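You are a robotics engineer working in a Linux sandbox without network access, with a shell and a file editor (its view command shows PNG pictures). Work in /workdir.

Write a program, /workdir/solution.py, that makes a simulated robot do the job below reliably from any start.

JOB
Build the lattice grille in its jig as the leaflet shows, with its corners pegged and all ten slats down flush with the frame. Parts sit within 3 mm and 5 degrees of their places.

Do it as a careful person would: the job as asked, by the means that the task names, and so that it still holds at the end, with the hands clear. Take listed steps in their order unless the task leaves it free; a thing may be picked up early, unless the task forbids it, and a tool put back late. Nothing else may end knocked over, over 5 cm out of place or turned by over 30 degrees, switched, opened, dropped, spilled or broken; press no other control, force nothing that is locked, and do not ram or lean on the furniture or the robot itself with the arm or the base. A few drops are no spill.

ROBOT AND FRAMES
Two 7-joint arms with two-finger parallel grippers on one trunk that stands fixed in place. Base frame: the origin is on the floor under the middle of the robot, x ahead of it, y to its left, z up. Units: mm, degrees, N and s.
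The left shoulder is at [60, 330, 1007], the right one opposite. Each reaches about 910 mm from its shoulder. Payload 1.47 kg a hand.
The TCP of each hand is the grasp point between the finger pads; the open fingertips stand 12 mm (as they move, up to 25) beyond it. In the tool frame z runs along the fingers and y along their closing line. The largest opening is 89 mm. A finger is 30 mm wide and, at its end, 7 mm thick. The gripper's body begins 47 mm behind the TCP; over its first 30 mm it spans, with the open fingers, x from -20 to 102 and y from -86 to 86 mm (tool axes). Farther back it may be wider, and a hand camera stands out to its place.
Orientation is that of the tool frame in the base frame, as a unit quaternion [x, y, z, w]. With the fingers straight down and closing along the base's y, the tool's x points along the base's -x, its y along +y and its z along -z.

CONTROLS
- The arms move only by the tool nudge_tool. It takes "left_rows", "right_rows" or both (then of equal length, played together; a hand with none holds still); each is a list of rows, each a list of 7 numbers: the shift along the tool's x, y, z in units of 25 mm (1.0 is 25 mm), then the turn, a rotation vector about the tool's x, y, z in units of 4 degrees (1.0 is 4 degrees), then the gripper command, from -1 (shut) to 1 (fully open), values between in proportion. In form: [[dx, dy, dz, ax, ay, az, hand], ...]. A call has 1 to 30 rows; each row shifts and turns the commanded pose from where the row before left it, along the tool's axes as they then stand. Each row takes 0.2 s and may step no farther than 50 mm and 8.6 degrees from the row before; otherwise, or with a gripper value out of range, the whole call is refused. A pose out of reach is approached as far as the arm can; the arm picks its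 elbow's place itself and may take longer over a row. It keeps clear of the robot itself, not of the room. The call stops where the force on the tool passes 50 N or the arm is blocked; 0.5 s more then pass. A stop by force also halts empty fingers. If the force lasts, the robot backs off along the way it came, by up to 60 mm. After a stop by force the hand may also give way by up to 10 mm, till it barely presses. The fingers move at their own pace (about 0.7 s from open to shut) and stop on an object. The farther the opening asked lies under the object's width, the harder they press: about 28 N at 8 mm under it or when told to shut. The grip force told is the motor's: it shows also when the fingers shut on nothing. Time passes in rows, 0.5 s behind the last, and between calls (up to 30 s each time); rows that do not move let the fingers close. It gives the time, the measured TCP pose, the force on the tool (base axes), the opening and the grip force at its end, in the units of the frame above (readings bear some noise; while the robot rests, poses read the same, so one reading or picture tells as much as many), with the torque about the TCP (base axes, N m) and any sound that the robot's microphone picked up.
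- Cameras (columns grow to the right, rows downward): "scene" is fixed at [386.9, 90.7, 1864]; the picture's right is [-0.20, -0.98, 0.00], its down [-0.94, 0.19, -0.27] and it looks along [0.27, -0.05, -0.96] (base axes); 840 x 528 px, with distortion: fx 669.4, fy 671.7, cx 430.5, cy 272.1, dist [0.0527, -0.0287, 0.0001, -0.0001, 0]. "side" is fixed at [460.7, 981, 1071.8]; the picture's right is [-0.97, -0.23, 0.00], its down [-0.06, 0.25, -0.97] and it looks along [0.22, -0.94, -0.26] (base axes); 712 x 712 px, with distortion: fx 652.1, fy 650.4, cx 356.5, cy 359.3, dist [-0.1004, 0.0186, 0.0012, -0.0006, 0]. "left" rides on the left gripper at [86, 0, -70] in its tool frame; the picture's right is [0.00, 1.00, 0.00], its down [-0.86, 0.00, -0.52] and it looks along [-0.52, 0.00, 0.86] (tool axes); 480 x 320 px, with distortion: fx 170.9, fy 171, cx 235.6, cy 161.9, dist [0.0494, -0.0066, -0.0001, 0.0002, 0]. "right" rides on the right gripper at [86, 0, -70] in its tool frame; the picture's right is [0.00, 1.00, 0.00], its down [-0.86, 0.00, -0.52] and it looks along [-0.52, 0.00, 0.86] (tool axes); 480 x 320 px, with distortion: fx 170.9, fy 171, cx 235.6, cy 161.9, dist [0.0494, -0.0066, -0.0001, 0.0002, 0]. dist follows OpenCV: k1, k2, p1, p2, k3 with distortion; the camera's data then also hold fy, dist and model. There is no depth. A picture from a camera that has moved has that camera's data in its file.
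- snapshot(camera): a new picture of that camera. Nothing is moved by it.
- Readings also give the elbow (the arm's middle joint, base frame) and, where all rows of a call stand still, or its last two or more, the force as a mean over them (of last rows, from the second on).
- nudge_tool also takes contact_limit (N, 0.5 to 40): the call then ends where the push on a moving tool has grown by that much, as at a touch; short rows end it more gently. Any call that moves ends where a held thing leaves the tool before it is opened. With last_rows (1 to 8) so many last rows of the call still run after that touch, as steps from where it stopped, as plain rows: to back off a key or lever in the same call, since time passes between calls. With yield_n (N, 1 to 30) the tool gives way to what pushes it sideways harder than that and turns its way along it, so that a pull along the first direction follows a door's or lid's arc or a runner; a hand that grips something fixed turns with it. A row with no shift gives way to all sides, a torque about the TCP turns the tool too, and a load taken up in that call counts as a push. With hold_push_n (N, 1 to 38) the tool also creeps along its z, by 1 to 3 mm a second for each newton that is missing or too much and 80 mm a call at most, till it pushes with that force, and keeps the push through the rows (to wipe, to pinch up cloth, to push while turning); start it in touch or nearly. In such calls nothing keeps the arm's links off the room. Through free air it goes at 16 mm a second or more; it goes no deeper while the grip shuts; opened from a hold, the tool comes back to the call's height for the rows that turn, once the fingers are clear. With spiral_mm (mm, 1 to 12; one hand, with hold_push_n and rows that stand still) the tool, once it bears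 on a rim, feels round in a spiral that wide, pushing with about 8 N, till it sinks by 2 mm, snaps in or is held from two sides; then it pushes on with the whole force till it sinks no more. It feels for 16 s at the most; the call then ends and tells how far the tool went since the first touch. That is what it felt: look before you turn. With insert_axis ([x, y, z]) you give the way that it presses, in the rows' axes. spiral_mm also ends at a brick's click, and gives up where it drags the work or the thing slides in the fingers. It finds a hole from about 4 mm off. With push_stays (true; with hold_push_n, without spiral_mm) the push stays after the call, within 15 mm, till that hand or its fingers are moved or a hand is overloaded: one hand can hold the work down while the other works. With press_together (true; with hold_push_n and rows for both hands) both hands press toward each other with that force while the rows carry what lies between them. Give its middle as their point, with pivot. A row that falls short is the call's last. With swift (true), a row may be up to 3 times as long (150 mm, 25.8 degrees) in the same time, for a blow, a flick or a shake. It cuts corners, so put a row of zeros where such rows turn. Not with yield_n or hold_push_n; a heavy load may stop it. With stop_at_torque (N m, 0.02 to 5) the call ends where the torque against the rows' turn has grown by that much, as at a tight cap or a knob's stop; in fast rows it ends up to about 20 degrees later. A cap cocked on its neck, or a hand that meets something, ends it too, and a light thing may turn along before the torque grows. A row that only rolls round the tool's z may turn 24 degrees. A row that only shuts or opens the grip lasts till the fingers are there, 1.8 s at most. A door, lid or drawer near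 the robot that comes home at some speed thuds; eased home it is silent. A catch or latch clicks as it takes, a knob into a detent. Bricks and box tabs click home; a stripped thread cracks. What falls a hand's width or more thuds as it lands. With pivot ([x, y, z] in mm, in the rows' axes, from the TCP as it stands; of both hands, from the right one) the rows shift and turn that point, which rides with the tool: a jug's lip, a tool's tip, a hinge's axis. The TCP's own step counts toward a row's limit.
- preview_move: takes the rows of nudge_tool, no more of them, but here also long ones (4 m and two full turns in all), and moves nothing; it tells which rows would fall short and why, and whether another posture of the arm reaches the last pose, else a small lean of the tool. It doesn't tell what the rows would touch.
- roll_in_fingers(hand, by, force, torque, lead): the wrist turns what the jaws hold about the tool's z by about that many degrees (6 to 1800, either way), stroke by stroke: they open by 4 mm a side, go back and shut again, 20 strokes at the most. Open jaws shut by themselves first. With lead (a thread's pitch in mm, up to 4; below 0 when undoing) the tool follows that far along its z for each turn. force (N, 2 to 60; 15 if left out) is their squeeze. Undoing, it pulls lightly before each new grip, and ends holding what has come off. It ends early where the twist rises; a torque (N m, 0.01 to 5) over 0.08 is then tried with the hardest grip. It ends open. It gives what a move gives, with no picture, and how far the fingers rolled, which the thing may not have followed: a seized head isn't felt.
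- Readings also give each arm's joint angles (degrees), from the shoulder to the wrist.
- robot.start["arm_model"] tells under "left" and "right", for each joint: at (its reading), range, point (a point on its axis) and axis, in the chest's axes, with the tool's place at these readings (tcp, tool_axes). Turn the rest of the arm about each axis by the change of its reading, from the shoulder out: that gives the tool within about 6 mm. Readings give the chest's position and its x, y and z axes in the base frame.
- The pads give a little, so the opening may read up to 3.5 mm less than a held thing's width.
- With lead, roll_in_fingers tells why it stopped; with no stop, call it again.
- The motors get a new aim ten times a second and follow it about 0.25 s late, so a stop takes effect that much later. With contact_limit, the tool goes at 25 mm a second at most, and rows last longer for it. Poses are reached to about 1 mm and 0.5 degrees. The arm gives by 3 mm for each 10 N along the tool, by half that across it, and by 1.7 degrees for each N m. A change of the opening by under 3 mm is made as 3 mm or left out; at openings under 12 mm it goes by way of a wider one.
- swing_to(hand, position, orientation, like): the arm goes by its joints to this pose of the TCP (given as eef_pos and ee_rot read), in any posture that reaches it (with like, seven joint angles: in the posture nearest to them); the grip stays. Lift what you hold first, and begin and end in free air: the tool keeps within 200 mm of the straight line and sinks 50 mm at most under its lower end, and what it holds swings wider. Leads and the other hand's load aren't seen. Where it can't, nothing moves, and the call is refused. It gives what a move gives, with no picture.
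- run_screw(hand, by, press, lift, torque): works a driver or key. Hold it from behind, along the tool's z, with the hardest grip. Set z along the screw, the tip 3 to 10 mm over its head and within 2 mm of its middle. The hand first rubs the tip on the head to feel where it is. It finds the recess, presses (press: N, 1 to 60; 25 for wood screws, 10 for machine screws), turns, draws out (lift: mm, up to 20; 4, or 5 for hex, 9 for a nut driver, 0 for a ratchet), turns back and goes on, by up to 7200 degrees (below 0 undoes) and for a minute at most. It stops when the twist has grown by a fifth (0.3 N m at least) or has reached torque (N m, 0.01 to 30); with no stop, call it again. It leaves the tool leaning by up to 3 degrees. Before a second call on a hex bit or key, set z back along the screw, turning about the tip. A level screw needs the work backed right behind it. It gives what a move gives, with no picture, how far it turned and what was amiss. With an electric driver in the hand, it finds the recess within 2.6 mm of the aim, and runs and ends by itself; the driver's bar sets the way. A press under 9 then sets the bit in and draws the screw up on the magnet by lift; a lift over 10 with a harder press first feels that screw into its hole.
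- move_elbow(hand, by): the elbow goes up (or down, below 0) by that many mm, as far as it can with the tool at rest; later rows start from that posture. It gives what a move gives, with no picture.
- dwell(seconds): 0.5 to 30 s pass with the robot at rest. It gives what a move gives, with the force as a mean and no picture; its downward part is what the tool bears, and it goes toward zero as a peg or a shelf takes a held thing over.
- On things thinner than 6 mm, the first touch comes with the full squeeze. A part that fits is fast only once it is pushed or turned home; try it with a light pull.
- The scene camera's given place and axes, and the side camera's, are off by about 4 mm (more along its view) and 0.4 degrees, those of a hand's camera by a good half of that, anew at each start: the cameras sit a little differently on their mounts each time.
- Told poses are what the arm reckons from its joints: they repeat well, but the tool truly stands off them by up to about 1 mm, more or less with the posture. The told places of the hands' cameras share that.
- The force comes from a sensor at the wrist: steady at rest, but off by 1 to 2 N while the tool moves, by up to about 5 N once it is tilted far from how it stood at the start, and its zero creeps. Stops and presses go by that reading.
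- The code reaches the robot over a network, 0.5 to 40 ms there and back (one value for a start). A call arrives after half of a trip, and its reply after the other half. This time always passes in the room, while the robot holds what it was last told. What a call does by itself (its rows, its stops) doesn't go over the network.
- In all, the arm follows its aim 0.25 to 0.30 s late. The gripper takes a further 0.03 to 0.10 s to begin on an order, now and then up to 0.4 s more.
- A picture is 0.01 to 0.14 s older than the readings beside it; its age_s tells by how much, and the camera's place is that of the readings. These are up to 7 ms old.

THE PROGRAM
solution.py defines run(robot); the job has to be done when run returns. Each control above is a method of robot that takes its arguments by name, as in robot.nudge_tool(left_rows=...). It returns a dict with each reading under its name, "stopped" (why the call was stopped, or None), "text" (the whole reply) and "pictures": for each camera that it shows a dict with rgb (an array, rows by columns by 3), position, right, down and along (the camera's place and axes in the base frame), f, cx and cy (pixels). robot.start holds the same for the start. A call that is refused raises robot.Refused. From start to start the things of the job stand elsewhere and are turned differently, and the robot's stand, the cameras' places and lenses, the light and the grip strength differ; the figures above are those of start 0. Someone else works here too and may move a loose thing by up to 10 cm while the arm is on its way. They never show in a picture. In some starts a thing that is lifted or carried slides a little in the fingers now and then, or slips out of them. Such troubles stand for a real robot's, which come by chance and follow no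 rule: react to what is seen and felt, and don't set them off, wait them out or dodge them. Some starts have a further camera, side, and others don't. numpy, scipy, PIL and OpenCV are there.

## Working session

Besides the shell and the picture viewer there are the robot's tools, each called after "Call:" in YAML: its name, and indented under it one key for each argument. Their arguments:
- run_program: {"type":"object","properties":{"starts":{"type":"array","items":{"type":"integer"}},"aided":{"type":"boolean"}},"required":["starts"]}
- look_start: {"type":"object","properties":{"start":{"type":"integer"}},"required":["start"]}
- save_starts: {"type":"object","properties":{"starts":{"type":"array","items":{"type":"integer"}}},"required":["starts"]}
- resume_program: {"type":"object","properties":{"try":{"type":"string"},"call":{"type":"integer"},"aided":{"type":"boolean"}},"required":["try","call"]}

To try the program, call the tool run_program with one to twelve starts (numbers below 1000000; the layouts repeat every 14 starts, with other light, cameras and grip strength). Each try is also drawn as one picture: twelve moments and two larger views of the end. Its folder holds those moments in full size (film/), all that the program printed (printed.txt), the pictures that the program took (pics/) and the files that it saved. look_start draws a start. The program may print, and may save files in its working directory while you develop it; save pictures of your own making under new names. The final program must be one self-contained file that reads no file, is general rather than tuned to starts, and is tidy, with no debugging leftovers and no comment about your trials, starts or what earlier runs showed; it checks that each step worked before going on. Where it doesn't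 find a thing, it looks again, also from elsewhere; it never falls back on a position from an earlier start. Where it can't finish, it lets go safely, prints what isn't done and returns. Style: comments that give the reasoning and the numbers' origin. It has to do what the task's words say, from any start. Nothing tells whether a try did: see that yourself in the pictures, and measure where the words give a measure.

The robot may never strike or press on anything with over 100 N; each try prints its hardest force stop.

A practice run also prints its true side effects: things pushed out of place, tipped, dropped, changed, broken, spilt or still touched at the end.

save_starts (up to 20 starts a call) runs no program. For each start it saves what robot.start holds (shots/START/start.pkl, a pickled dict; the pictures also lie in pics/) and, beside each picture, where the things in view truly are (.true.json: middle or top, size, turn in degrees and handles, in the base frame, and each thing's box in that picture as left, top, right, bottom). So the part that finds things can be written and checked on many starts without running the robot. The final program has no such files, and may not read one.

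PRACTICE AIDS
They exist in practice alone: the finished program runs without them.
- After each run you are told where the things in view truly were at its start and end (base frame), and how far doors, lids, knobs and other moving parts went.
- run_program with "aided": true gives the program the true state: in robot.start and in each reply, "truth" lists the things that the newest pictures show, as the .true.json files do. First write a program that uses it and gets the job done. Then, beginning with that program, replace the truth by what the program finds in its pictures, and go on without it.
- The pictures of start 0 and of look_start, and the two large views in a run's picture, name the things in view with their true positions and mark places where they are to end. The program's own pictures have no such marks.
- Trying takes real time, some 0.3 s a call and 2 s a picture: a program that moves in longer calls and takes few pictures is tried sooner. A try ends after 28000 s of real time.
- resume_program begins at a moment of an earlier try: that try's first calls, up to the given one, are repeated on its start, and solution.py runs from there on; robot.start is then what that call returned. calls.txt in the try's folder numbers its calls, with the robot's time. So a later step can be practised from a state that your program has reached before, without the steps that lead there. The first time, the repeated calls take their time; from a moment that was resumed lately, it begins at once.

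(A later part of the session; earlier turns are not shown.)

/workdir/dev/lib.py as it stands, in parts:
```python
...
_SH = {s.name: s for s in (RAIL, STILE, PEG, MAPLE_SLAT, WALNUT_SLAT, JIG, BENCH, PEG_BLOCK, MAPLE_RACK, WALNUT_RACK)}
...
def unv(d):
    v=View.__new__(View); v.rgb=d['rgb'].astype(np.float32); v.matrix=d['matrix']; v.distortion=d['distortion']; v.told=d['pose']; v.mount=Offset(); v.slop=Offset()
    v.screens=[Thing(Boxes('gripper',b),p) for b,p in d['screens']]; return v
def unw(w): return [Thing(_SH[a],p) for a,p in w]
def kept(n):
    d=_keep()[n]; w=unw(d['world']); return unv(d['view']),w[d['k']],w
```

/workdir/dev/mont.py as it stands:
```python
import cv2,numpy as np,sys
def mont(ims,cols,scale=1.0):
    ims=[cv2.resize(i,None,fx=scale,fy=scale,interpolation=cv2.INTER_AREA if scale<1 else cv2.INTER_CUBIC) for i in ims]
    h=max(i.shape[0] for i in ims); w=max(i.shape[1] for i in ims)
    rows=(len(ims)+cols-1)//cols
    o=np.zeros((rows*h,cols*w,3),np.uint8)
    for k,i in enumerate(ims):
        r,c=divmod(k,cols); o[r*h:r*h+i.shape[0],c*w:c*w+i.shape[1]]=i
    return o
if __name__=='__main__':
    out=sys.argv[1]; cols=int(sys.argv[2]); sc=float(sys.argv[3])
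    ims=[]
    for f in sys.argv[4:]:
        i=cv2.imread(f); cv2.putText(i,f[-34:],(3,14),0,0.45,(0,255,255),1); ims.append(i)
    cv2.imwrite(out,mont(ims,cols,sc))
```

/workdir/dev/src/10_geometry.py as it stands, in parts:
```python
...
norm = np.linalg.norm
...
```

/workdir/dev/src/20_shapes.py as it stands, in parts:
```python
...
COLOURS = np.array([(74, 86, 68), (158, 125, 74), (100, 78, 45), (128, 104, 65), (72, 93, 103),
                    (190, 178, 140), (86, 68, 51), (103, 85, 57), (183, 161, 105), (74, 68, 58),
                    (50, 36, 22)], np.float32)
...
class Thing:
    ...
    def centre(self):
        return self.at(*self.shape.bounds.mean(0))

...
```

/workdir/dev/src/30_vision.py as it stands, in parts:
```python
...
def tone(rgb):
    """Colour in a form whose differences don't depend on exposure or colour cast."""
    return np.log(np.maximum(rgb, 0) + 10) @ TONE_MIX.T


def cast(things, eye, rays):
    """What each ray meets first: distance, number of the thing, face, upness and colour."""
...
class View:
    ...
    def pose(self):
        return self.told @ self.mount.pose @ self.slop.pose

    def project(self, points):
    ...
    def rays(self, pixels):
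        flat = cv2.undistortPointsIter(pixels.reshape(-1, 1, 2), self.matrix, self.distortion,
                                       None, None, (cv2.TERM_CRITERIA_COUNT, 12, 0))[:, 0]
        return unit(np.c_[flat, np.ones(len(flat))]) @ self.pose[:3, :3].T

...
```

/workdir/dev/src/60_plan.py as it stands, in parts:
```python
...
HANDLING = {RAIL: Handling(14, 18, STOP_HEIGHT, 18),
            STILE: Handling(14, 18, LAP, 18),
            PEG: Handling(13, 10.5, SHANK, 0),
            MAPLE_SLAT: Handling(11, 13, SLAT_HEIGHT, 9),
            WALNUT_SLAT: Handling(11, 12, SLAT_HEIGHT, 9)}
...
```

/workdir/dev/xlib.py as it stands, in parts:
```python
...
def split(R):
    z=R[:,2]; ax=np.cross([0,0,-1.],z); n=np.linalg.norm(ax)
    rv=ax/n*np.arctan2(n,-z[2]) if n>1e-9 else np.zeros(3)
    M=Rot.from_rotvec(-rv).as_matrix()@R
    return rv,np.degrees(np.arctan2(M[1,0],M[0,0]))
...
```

View /workdir/dev/out/a.png

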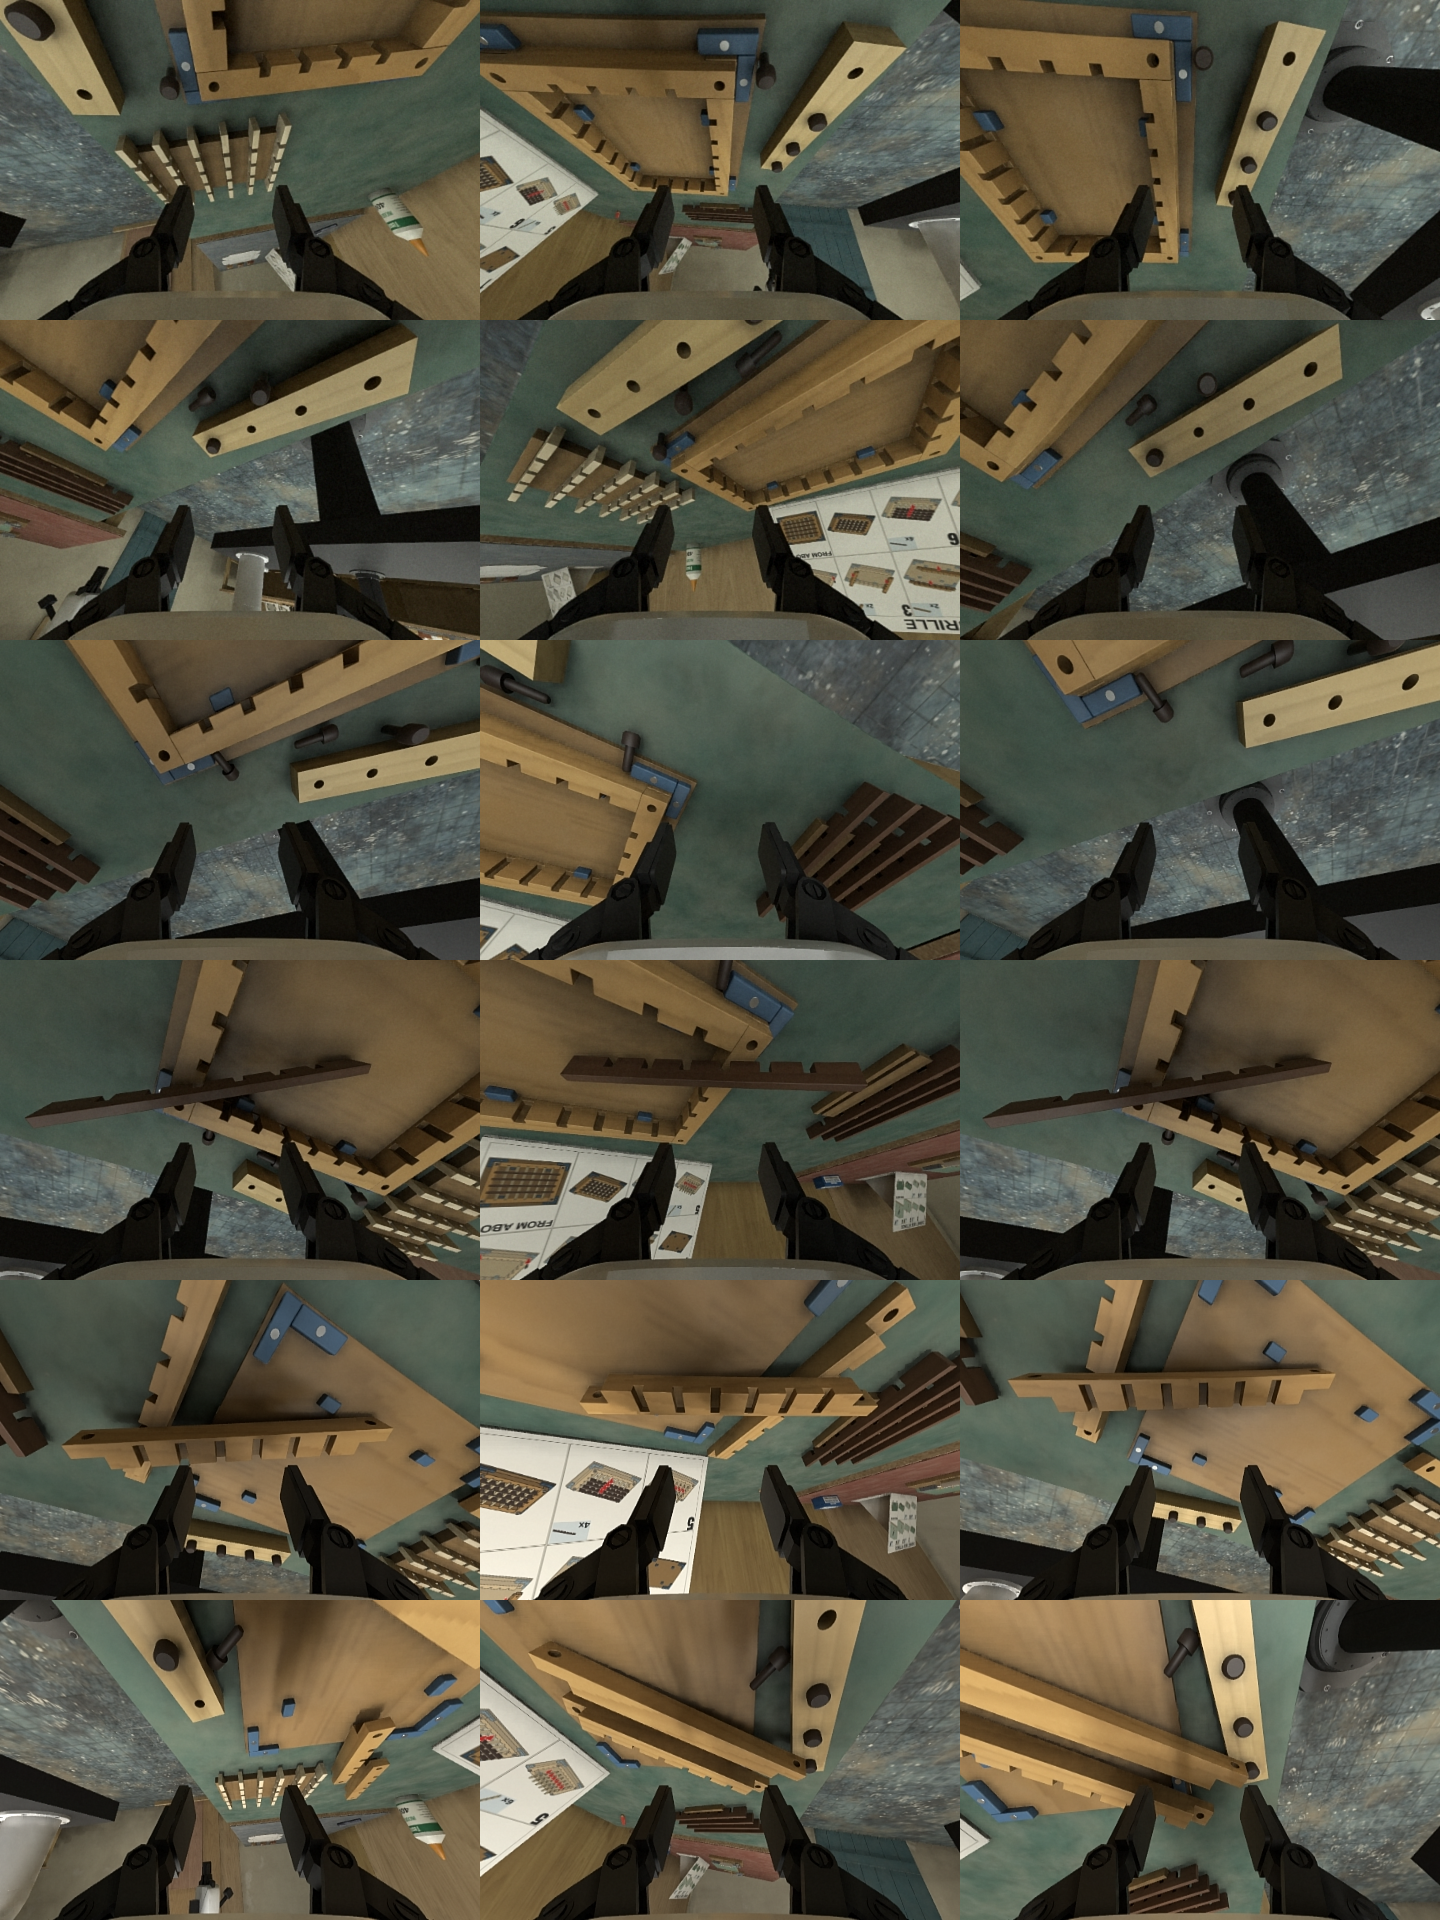

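```bash
cd /workdir/dev; cat > src/45_stray.py <<'EOF'

# ---------------------------------------------------------------------------
# Finding a part that has fallen or was moved, however it lies
# ---------------------------------------------------------------------------

def render(view, things):
    """Per pixel, what the things would show: distance, upness and colour."""
    rows, columns, _ = view.rgb.shape
    pixels = np.stack(np.meshgrid(np.arange(columns), np.arange(rows)), -1).astype(float)
    far, _, _, up, colour = cast(view.screens + things, view.pose[:3, 3], view.rays(pixels))
    return [a.reshape(rows, columns) for a in (far, up, colour)]


def unlike(rgb, colour, darkest, brightest):
    """How far each pixel is from the colour in the shade that suits it best."""
    shade = np.clip(rgb.sum(-1) / (colour.sum(-1) + 1), darkest, brightest)
    return norm(tone(rgb) - tone(shade[..., None] * colour), axis=-1)


class Clues:
    """Per pixel of a view, from -1 to 1: is it rather a missing part than what should be there?"""

    def __init__(self, view, shape, others, earlier=None):
        far, up, colour = render(view, others)
        rgb = cv2.GaussianBlur(view.rgb, (0, 0), 0.8)
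        known = (up > 0.8) & (far < 1.3 * np.percentile(far[colour == GREEN], 20)) & (colour != HOLE)
        palette = COLOURS * np.median(rgb[known] / COLOURS[colour[known]], axis=0)
        old = unlike(rgb, palette[colour], 0.25, np.where(up > 0.5, 1.15, 0.9))
        new = unlike(rgb, palette[shape.colours[0]], 0.25, 1.25)
        if earlier:
            then, far_then = earlier
            same = abs(far - far_then) < 3
            old[same] = unlike(rgb, cv2.GaussianBlur(then.rgb, (0, 0), 0.8), 0.4, 1.03)[same]
        self.old, self.new = old, new #DEV
        self.view, self.far = view, far.astype(np.float32)
        self.odds = np.clip((old - new) / (old + new + 0.05) * 2, -1, 1).astype(np.float32)
EOF
cat > d2.py <<'EOF'
from lib import *
import time
def vis(c):
    o=c.odds; im=np.zeros(o.shape+(3,),np.uint8); im[...,2]=np.clip(o,0,1)*255; im[...,1]=np.clip(o,0,1)*255; im[...,0]=np.clip(-o,0,1)*160; return im
ims=[]
for r,i in [('017_start6',0),('018_start5',0),('018_start5',4),('019_start7',0),('019_start8',0),('019_start7',3)]:
    d=pickle.load(open(f'/workdir/runs/{r}/drops.pkl','rb'))[i]
    w=unw(d['world']); V=[unv(v) for v in d['views']]; sh=_SH[d['name']] if False else [s for s in HANDLING if s.name==d['name']][0]
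    f=unv(d['first'][0]); t=time.time(); e=(f,render(f,unw(d['first'][1]))[0])
    C=[Clues(V[0],sh,w,e)]+[Clues(v,sh,w) for v in V[1:]]; print(time.time()-t)
    c=V[0].project(w[1].centre[None])[0].astype(int)
    ims+=[vis(C[0])[c[1]-160:c[1]+160,c[0]-240:c[0]+240]]+[vis(c) for c in C[1:]]
cv2.imwrite('out/a.png',mont(ims,4,0.85))
EOF
python d2.py
```

```text
4.108482360839844
4.070314884185791
3.8647327423095703
4.085223913192749
4.124450922012329
3.8360700607299805
```

View /workdir/dev/out/a.png

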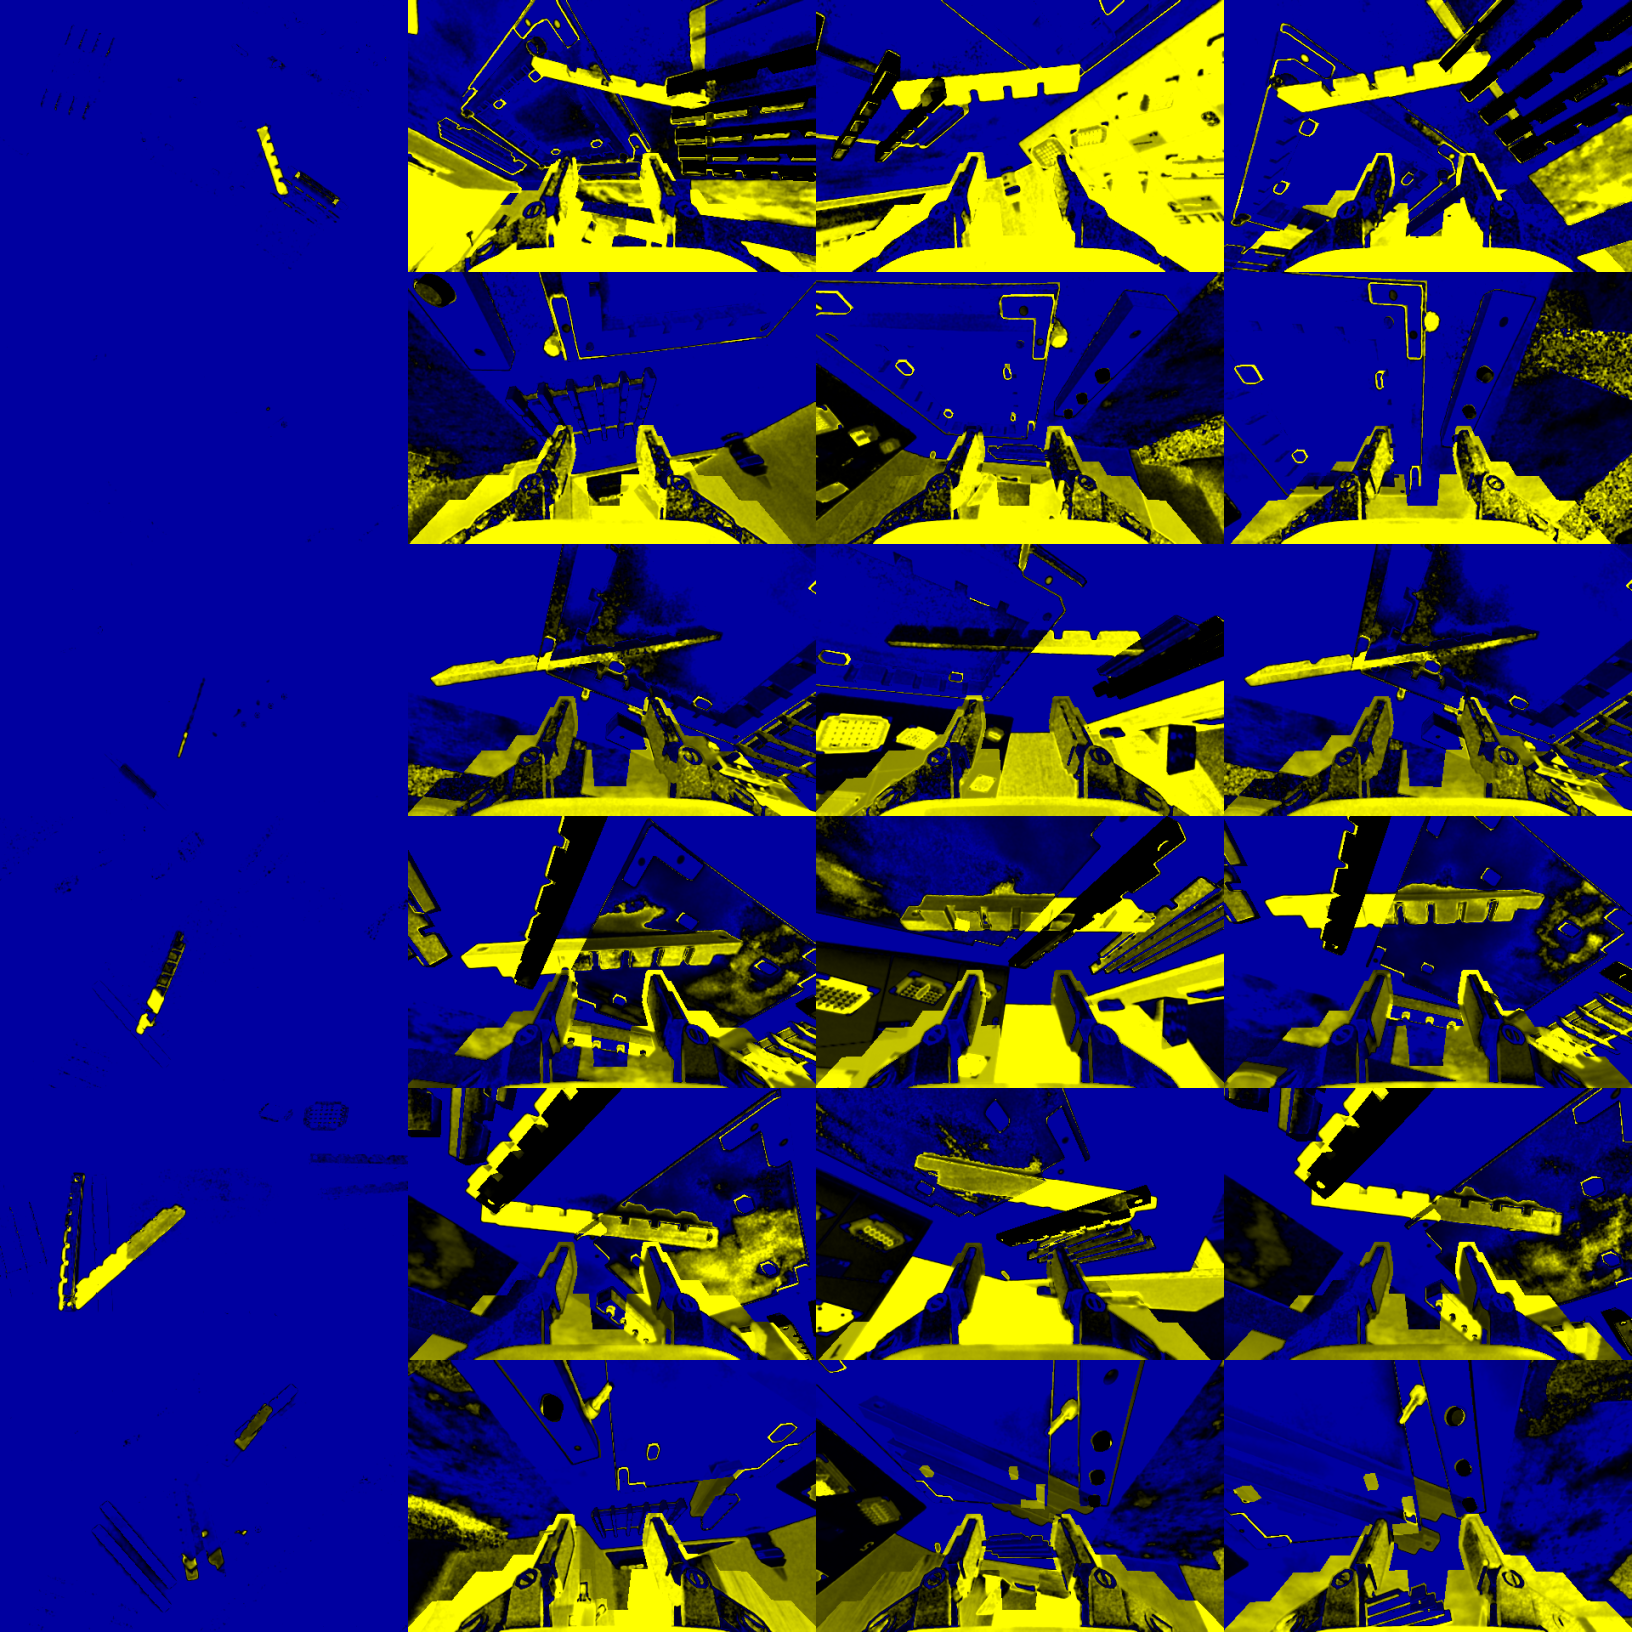

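```bash
cd /workdir/dev; cat keep.py replay.py; cat > d3.py <<'EOF'
from lib import *
import matplotlib; matplotlib.use('Agg')
import matplotlib.pyplot as plt
EOF
python d3.py; python - <<'EOF'
import pickle
k=pickle.load(open('/workdir/dev/keep.pkl','rb')); print(type(k),len(k))
EOF
```

```text
import atexit
_K={}; _show=show
def show(view,things,others,tag=''):
    r=_show(view,things,others,tag); _K[show.n]=dict(view=packv(view),world=packw(others),k=others.index(things[0])); return r
atexit.register(lambda:_pk.dump(_K,open('/workdir/dev/keep.pkl','wb')))
"""replay.py run [NAME=value ...]: the present code on the logged replies of a run"""
import sys,glob,os,pickle,shutil
d=sorted(glob.glob('/workdir/runs/%s*'%sys.argv[1]))[-1]
for _f in sorted(glob.glob('/workdir/dev/src/[1-9]*.py'))+['/workdir/dev/devkit.py']: exec(compile(open(_f).read(),_f,'exec'))
for l in open(d+'/solution.py'):
    if l.startswith(('RESUME=','UPTO=')): exec(l)
for a in sys.argv[2:]: exec(a if '=' in a else open(a).read())
class End(BaseException): pass
class Replay:
    Refused=KeyError
    def __init__(s): s.L=pickle.load(open(d+'/log.pkl','rb')); s.start=s.L[0][2]; s.i=0
    def __getattr__(s,n):
        def call(**k):
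            key=lambda n,k:(n,k.get('camera'),'left_rows' in k,'contact_limit' in k)
            if s.i+1>=len(s.L): raise End
            if key(n,k)!=key(*s.L[s.i+1][:2]):
                if n=='nudge_tool' and key(n,k)==key(*s.L[s.i][:2]): return s.L[s.i][2]
                if key(*s.L[s.i][:2])==key(*s.L[s.i+1][:2]): s.i+=1; return call(**k)
                print('diverged at',s.i+1,key(n,k),key(*s.L[s.i+1][:2])); raise End
            s.i+=1; return s.L[s.i][2]
        return call
shutil.rmtree('/workdir/runs/000_replay',ignore_errors=True); os.makedirs('/workdir/runs/000_replay'); os.chdir('/workdir/runs/000_replay')
try: run(Spy(Replay()))
except End: pass
<class 'dict'> 179Traceback (most recent call last):
  File "/workdir/dev/d3.py", line 2, in <module>
    import matplotlib; matplotlib.use('Agg')
    ^^^^^^^^^^^^^^^^^
ModuleNotFoundError: No module named 'matplotlib'
```

```bash
cd /workdir/dev; cat > d3.py <<'EOF'
from lib import *
names='GREEN OAK SHADED_OAK PLY BLUE MAPLE WALNUT RACK PINE EBONY HOLE'.split()
def collect(pairs):
    acc=collections.defaultdict(list)
    for v,w in pairs:
        far,up,col=render(v,w); rgb=cv2.GaussianBlur(v.rgb,(0,0),0.8)
        px=np.stack(np.meshgrid(np.arange(far.shape[1]),np.arange(far.shape[0])),-1).astype(float)
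        P=v.pose[:3,3]+v.rays(px).reshape(*far.shape,3)*far[...,None]
        inside=(P[...,0]>540)&(P[...,0]<880)&(abs(P[...,1])<520)
        key=(col*2+(up>.5)).astype(np.uint8); flat=cv2.dilate(key,np.ones((5,5)))==cv2.erode(key,np.ones((5,5)))
        known=inside&(up>.8)&(col!=HOLE)
        gain=np.median(rgb[known]/COLOURS[col[known]],axis=0)
        for c in range(10):
            for u in (0,1):
                m=inside&flat&(key==2*c+u)
                if m.sum()<5: continue
                x=rgb[m][::max(1,m.sum()//500)]; p=COLOURS[c]*gain; s=x.sum(1)/p.sum()
                acc[c,u].append(np.c_[s,(tone(x)-tone(s[:,None]*p))[:,1:]])
    for (c,u),a in sorted(acc.items()):
        a=np.vstack(a); lo=a[a[:,0]<np.percentile(a[:,0],30)]; hi=a[a[:,0]>np.percentile(a[:,0],50)]
        print('%-10s up%d n%6d'%(names[c],u,len(a)),'shade',np.percentile(a[:,0],[1,10,30,50,90,99]),'hue dark',np.median(lo[:,1:],0),lo[:,1:].std(0),'lit',np.median(hi[:,1:],0),hi[:,1:].std(0))
print('kept'); collect([(kept(n)[0],kept(n)[2]) for n in range(1,179,7)])
for r in ['018_start5','019_start7','019_start8']:
    d=pickle.load(open(f'/workdir/runs/{r}/drops.pkl','rb'))[0]
    print(r,'scene'); collect([(unv(d['first'][0]),unw(d['first'][1]))])
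    if r[-1]=='5': print('hand'); collect([(unv(v),unw(d['world'])) for v in d['views'][1:]])
EOF
python d3.py
```

```text
kept
GREEN      up1 n 13240 shade [0.42 0.76 0.95 1.05 1.27 1.44] hue dark [0.01 0.01] [0.08 0.05] lit [ 0.03 -0.01] [0.07 0.02]
OAK        up0 n 14041 shade [0.09 0.17 0.29 0.37 0.55 0.73] hue dark [0.19 0.26] [0.1 0.1] lit [0.05 0.1 ] [0.06 0.07]
OAK        up1 n 12540 shade [0.36 0.77 1.   1.06 1.26 1.4 ] hue dark [0.   0.02] [0.04 0.06] lit [-0.05 -0.01] [0.02 0.04]
SHADED_OAK up0 n   192 shade [0.27 0.43 0.55 0.6  0.82 0.89] hue dark [0.14 0.2 ] [0.03 0.03] lit [0.06 0.1 ] [0.02 0.03]
SHADED_OAK up1 n   544 shade [0.15 0.43 0.55 0.69 0.93 1.09] hue dark [-0.01  0.  ] [0.11 0.14] lit [-0.06 -0.07] [0.04 0.06]
PLY        up0 n  1922 shade [0.22 0.28 0.3  0.32 0.45 0.59] hue dark [0.01 0.16] [0.05 0.04] lit [-0.01  0.09] [0.05 0.06]
PLY        up1 n 13211 shade [0.28 0.53 0.72 0.85 1.09 1.2 ] hue dark [-0.01 -0.03] [0.06 0.08] lit [-0.01 -0.02] [0.04 0.05]
BLUE       up0 n  2515 shade [0.12 0.23 0.33 0.37 0.53 0.65] hue dark [0.11 0.12] [0.1  0.08] lit [0.03 0.03] [0.1  0.07]
BLUE       up1 n 13239 shade [0.27 0.62 0.82 0.92 1.16 2.31] hue dark [0.04 0.02] [0.09 0.05] lit [0.04 0.  ] [0.13 0.07]
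MAPLE      up0 n 10965 shade [0.13 0.21 0.25 0.28 0.39 0.58] hue dark [0.18 0.25] [0.06 0.08] lit [0.14 0.17] [0.05 0.06]
MAPLE      up1 n  8966 shade [0.38 0.69 0.92 1.   1.19 1.34] hue dark [0.03 0.05] [0.02 0.03] lit [0.   0.02] [0.01 0.02]
WALNUT     up0 n  5537 shade [0.16 0.22 0.29 0.34 0.45 0.49] hue dark [0.2  0.27] [0.06 0.06] lit [0.15 0.2 ] [0.06 0.05]
WALNUT     up1 n  3895 shade [0.42 0.64 0.94 1.11 1.46 1.53] hue dark [0.06 0.07] [0.05 0.04] lit [-0.08 -0.05] [0.04 0.03]
RACK       up0 n  4059 shade [0.21 0.35 0.42 0.49 1.22 1.35] hue dark [0.05 0.24] [0.08 0.06] lit [0.02 0.06] [0.03 0.06]
RACK       up1 n  8469 shade [0.17 0.46 0.83 0.96 1.34 1.54] hue dark [0.07 0.13] [0.12 0.14] lit [0.02 0.04] [0.04 0.05]
PINE       up0 n  7902 shade [0.14 0.18 0.23 0.26 0.33 0.42] hue dark [0.2  0.33] [0.05 0.06] lit [0.18 0.27] [0.09 0.08]
PINE       up1 n  6225 shade [0.26 0.7  0.94 1.02 1.22 1.26] hue dark [0.02 0.02] [0.06 0.09] lit [ 0.01 -0.02] [0.02 0.03]
EBONY      up0 n  3651 shade [0.15 0.27 0.35 0.4  0.53 0.64] hue dark [0.23 0.26] [0.06 0.07] lit [0.17 0.16] [0.04 0.05]
EBONY      up1 n  2400 shade [0.1  0.5  0.83 0.88 1.3  1.33] hue dark [0.04 0.04] [0.05 0.04] lit [-0.02 -0.03] [0.04 0.04]
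018_start5 scene
GREEN      up1 n   504 shade [0.68 0.9  0.98 1.03 1.11 1.21] hue dark [0.01 0.  ] [0.05 0.01] lit [0.02 0.  ] [0.03 0.01]
OAK        up1 n   530 shade [0.95 1.   1.02 1.05 1.13 1.18] hue dark [-0.01  0.01] [0.01 0.01] lit [-0.04 -0.02] [0.02 0.02]
PLY        up1 n   512 shade [0.72 0.82 0.92 1.   1.07 1.08] hue dark [-0.03 -0.05] [0.02 0.03] lit [-0.01 -0.02] [0.01 0.02]
BLUE       up1 n     8 shade [0.77 0.78 0.82 0.91 1.07 1.07] hue dark [0.01 0.02] [0.03 0.01] lit [0.06 0.04] [0.04 0.02]
RACK       up1 n   511 shade [0.87 0.91 0.95 1.   1.11 1.14] hue dark [-0.02 -0.01] [0.01 0.01] lit [-0.01  0.01] [0.01 0.01]
PINE       up1 n   246 shade [0.93 0.96 0.99 1.01 1.05 1.06] hue dark [-0.01 -0.02] [0.   0.01] lit [-0.01 -0.02] [0. 0.]
hand
GREEN      up1 n  1532 shade [0.29 0.67 0.91 1.04 1.28 1.54] hue dark [ 0.02 -0.01] [0.1  0.04] lit [ 0.01 -0.03] [0.05 0.02]
OAK        up0 n  1614 shade [0.22 0.33 0.43 0.51 0.75 0.86] hue dark [0.11 0.18] [0.05 0.08] lit [0.04 0.1 ] [0.04 0.04]
OAK        up1 n  1531 shade [0.78 0.9  0.95 1.02 1.16 1.32] hue dark [-0.    0.03] [0.02 0.03] lit [-0.02  0.02] [0.02 0.03]
SHADED_OAK up1 n    37 shade [0.09 0.1  0.54 0.89 1.04 1.09] hue dark [0.01 0.03] [0.17 0.09] lit [-0.04 -0.02] [0.01 0.02]
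PLY        up0 n   452 shade [0.29 0.3  0.34 0.36 0.44 0.46] hue dark [-0.09  0.07] [0.06 0.04] lit [-0.11  0.02] [0.06 0.04]
PLY        up1 n  1555 shade [0.25 0.63 0.81 0.93 1.16 1.24] hue dark [-0.    0.02] [0.05 0.06] lit [-0.01  0.01] [0.02 0.03]
BLUE       up0 n   459 shade [0.25 0.34 0.38 0.41 0.52 0.65] hue dark [0.07 0.1 ] [0.12 0.08] lit [0.11 0.07] [0.13 0.09]
BLUE       up1 n  1886 shade [0.53 0.69 0.81 0.9  1.13 1.87] hue dark [0.   0.01] [0.05 0.03] lit [0.03 0.01] [0.12 0.06]
MAPLE      up0 n   524 shade [0.21 0.25 0.28 0.36 0.61 0.69] hue dark [0.16 0.3 ] [0.05 0.04] lit [0.  0.1] [0.02 0.04]
MAPLE      up1 n   118 shade [1.   1.01 1.04 1.07 1.14 1.19] hue dark [-0.01  0.05] [0.01 0.01] lit [-0.02  0.04] [0.01 0.01]
WALNUT     up0 n    68 shade [0.45 0.47 0.5  0.51 0.67 0.75] hue dark [0.07 0.15] [0.08 0.03] lit [0.07 0.13] [0.04 0.03]
RACK       up0 n   193 shade [0.57 0.74 0.89 0.98 1.14 1.2 ] hue dark [-0.03  0.05] [0.02 0.03] lit [-0.03  0.03] [0.02 0.02]
RACK       up1 n   626 shade [0.74 0.86 1.01 1.07 1.15 1.19] hue dark [-0.01  0.07] [0.02 0.02] lit [-0.01  0.05] [0.02 0.02]
PINE       up0 n  1860 shade [0.2  0.23 0.26 0.27 0.31 0.5 ] hue dark [0.11 0.25] [0.04 0.04] lit [0.09 0.23] [0.05 0.07]
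PINE       up1 n  1711 shade [0.13 0.95 1.14 1.19 1.26 1.29] hue dark [-0.04 -0.04] [0.09 0.12] lit [-0.04 -0.05] [0.01 0.02]
EBONY      up0 n   533 shade [0.27 0.31 0.35 0.4  0.5  0.57] hue dark [0.2  0.27] [0.04 0.06] lit [0.14 0.2 ] [0.03 0.05]
EBONY      up1 n   529 shade [0.73 1.21 1.3  1.32 1.35 1.37] hue dark [-0.05 -0.03] [0.04 0.05] lit [-0.09 -0.03] [0.01 0.01]
019_start7 scene
GREEN      up1 n   508 shade [0.72 0.83 0.95 1.01 1.11 1.2 ] hue dark [ 0.01 -0.01] [0.03 0.02] lit [0.02 0.  ] [0.04 0.01]
OAK        up1 n   698 shade [0.88 0.94 1.   1.03 1.09 1.14] hue dark [-0.01  0.02] [0.02 0.02] lit [-0.05 -0.02] [0.02 0.02]
PLY        up1 n   507 shade [0.91 0.97 1.03 1.05 1.09 1.12] hue dark [-0.   -0.01] [0.02 0.02] lit [-0.02 -0.04] [0.01 0.02]
BLUE       up1 n    58 shade [0.91 0.95 0.97 1.07 1.32 1.84] hue dark [-0.05  0.  ] [0.03 0.01] lit [0.1  0.05] [0.1  0.05]
RACK       up1 n   567 shade [0.85 0.9  0.95 1.   1.1  1.13] hue dark [-0.01  0.01] [0.01 0.02] lit [0.   0.02] [0.01 0.02]
PINE       up1 n   410 shade [0.92 0.95 0.97 0.98 1.02 1.03] hue dark [-0.02 -0.02] [0.01 0.01] lit [-0.02 -0.03] [0.01 0.01]
019_start8 scene
GREEN      up1 n   504 shade [0.68 0.83 0.93 1.01 1.14 1.26] hue dark [ 0.   -0.01] [0.06 0.02] lit [ 0. -0.] [0.04 0.01]
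OAK        up0 n   393 shade [0.41 0.43 0.49 0.51 0.59 0.63] hue dark [-0.01  0.09] [0.03 0.03] lit [-0.01  0.09] [0.02 0.03]
OAK        up1 n   507 shade [0.83 0.9  0.96 1.01 1.12 1.16] hue dark [0.01 0.03] [0.02 0.02] lit [-0.05 -0.01] [0.02 0.02]
PLY        up1 n   508 shade [0.81 0.95 1.01 1.05 1.11 1.14] hue dark [-0. -0.] [0.03 0.03] lit [-0.02 -0.03] [0.01 0.01]
BLUE       up1 n   802 shade [0.81 0.92 0.94 1.05 1.16 1.82] hue dark [-0.04 -0.01] [0.09 0.05] lit [0.03 0.02] [0.1  0.05]
MAPLE      up0 n    44 shade [0.45 0.46 0.49 0.51 0.54 0.55] hue dark [0.02 0.12] [0.02 0.01] lit [0.   0.09] [0.01 0.01]
MAPLE      up1 n    56 shade [0.92 1.01 1.03 1.06 1.11 1.12] hue dark [-0.    0.03] [0.01 0.  ] lit [-0.02  0.01] [0.01 0.01]
WALNUT     up1 n   173 shade [0.88 0.93 0.97 1.01 1.11 1.18] hue dark [0.01 0.03] [0.03 0.02] lit [-0.02 -0.  ] [0.03 0.02]
RACK       up1 n   542 shade [0.82 0.88 0.97 1.01 1.13 1.19] hue dark [-0.    0.03] [0.01 0.01] lit [-0.01  0.01] [0.01 0.01]
PINE       up1 n   633 shade [0.94 0.98 1.01 1.03 1.08 1.09] hue dark [-0.02 -0.02] [0.01 0.01] lit [-0.02 -0.02] [0.01 0.01]
EBONY      up1 n    22 shade [1.07 1.08 1.08 1.09 1.12 1.13] hue dark [-0.03 -0.02] [0.01 0.01] lit [-0.03 -0.01] [0.01 0.  ]
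```

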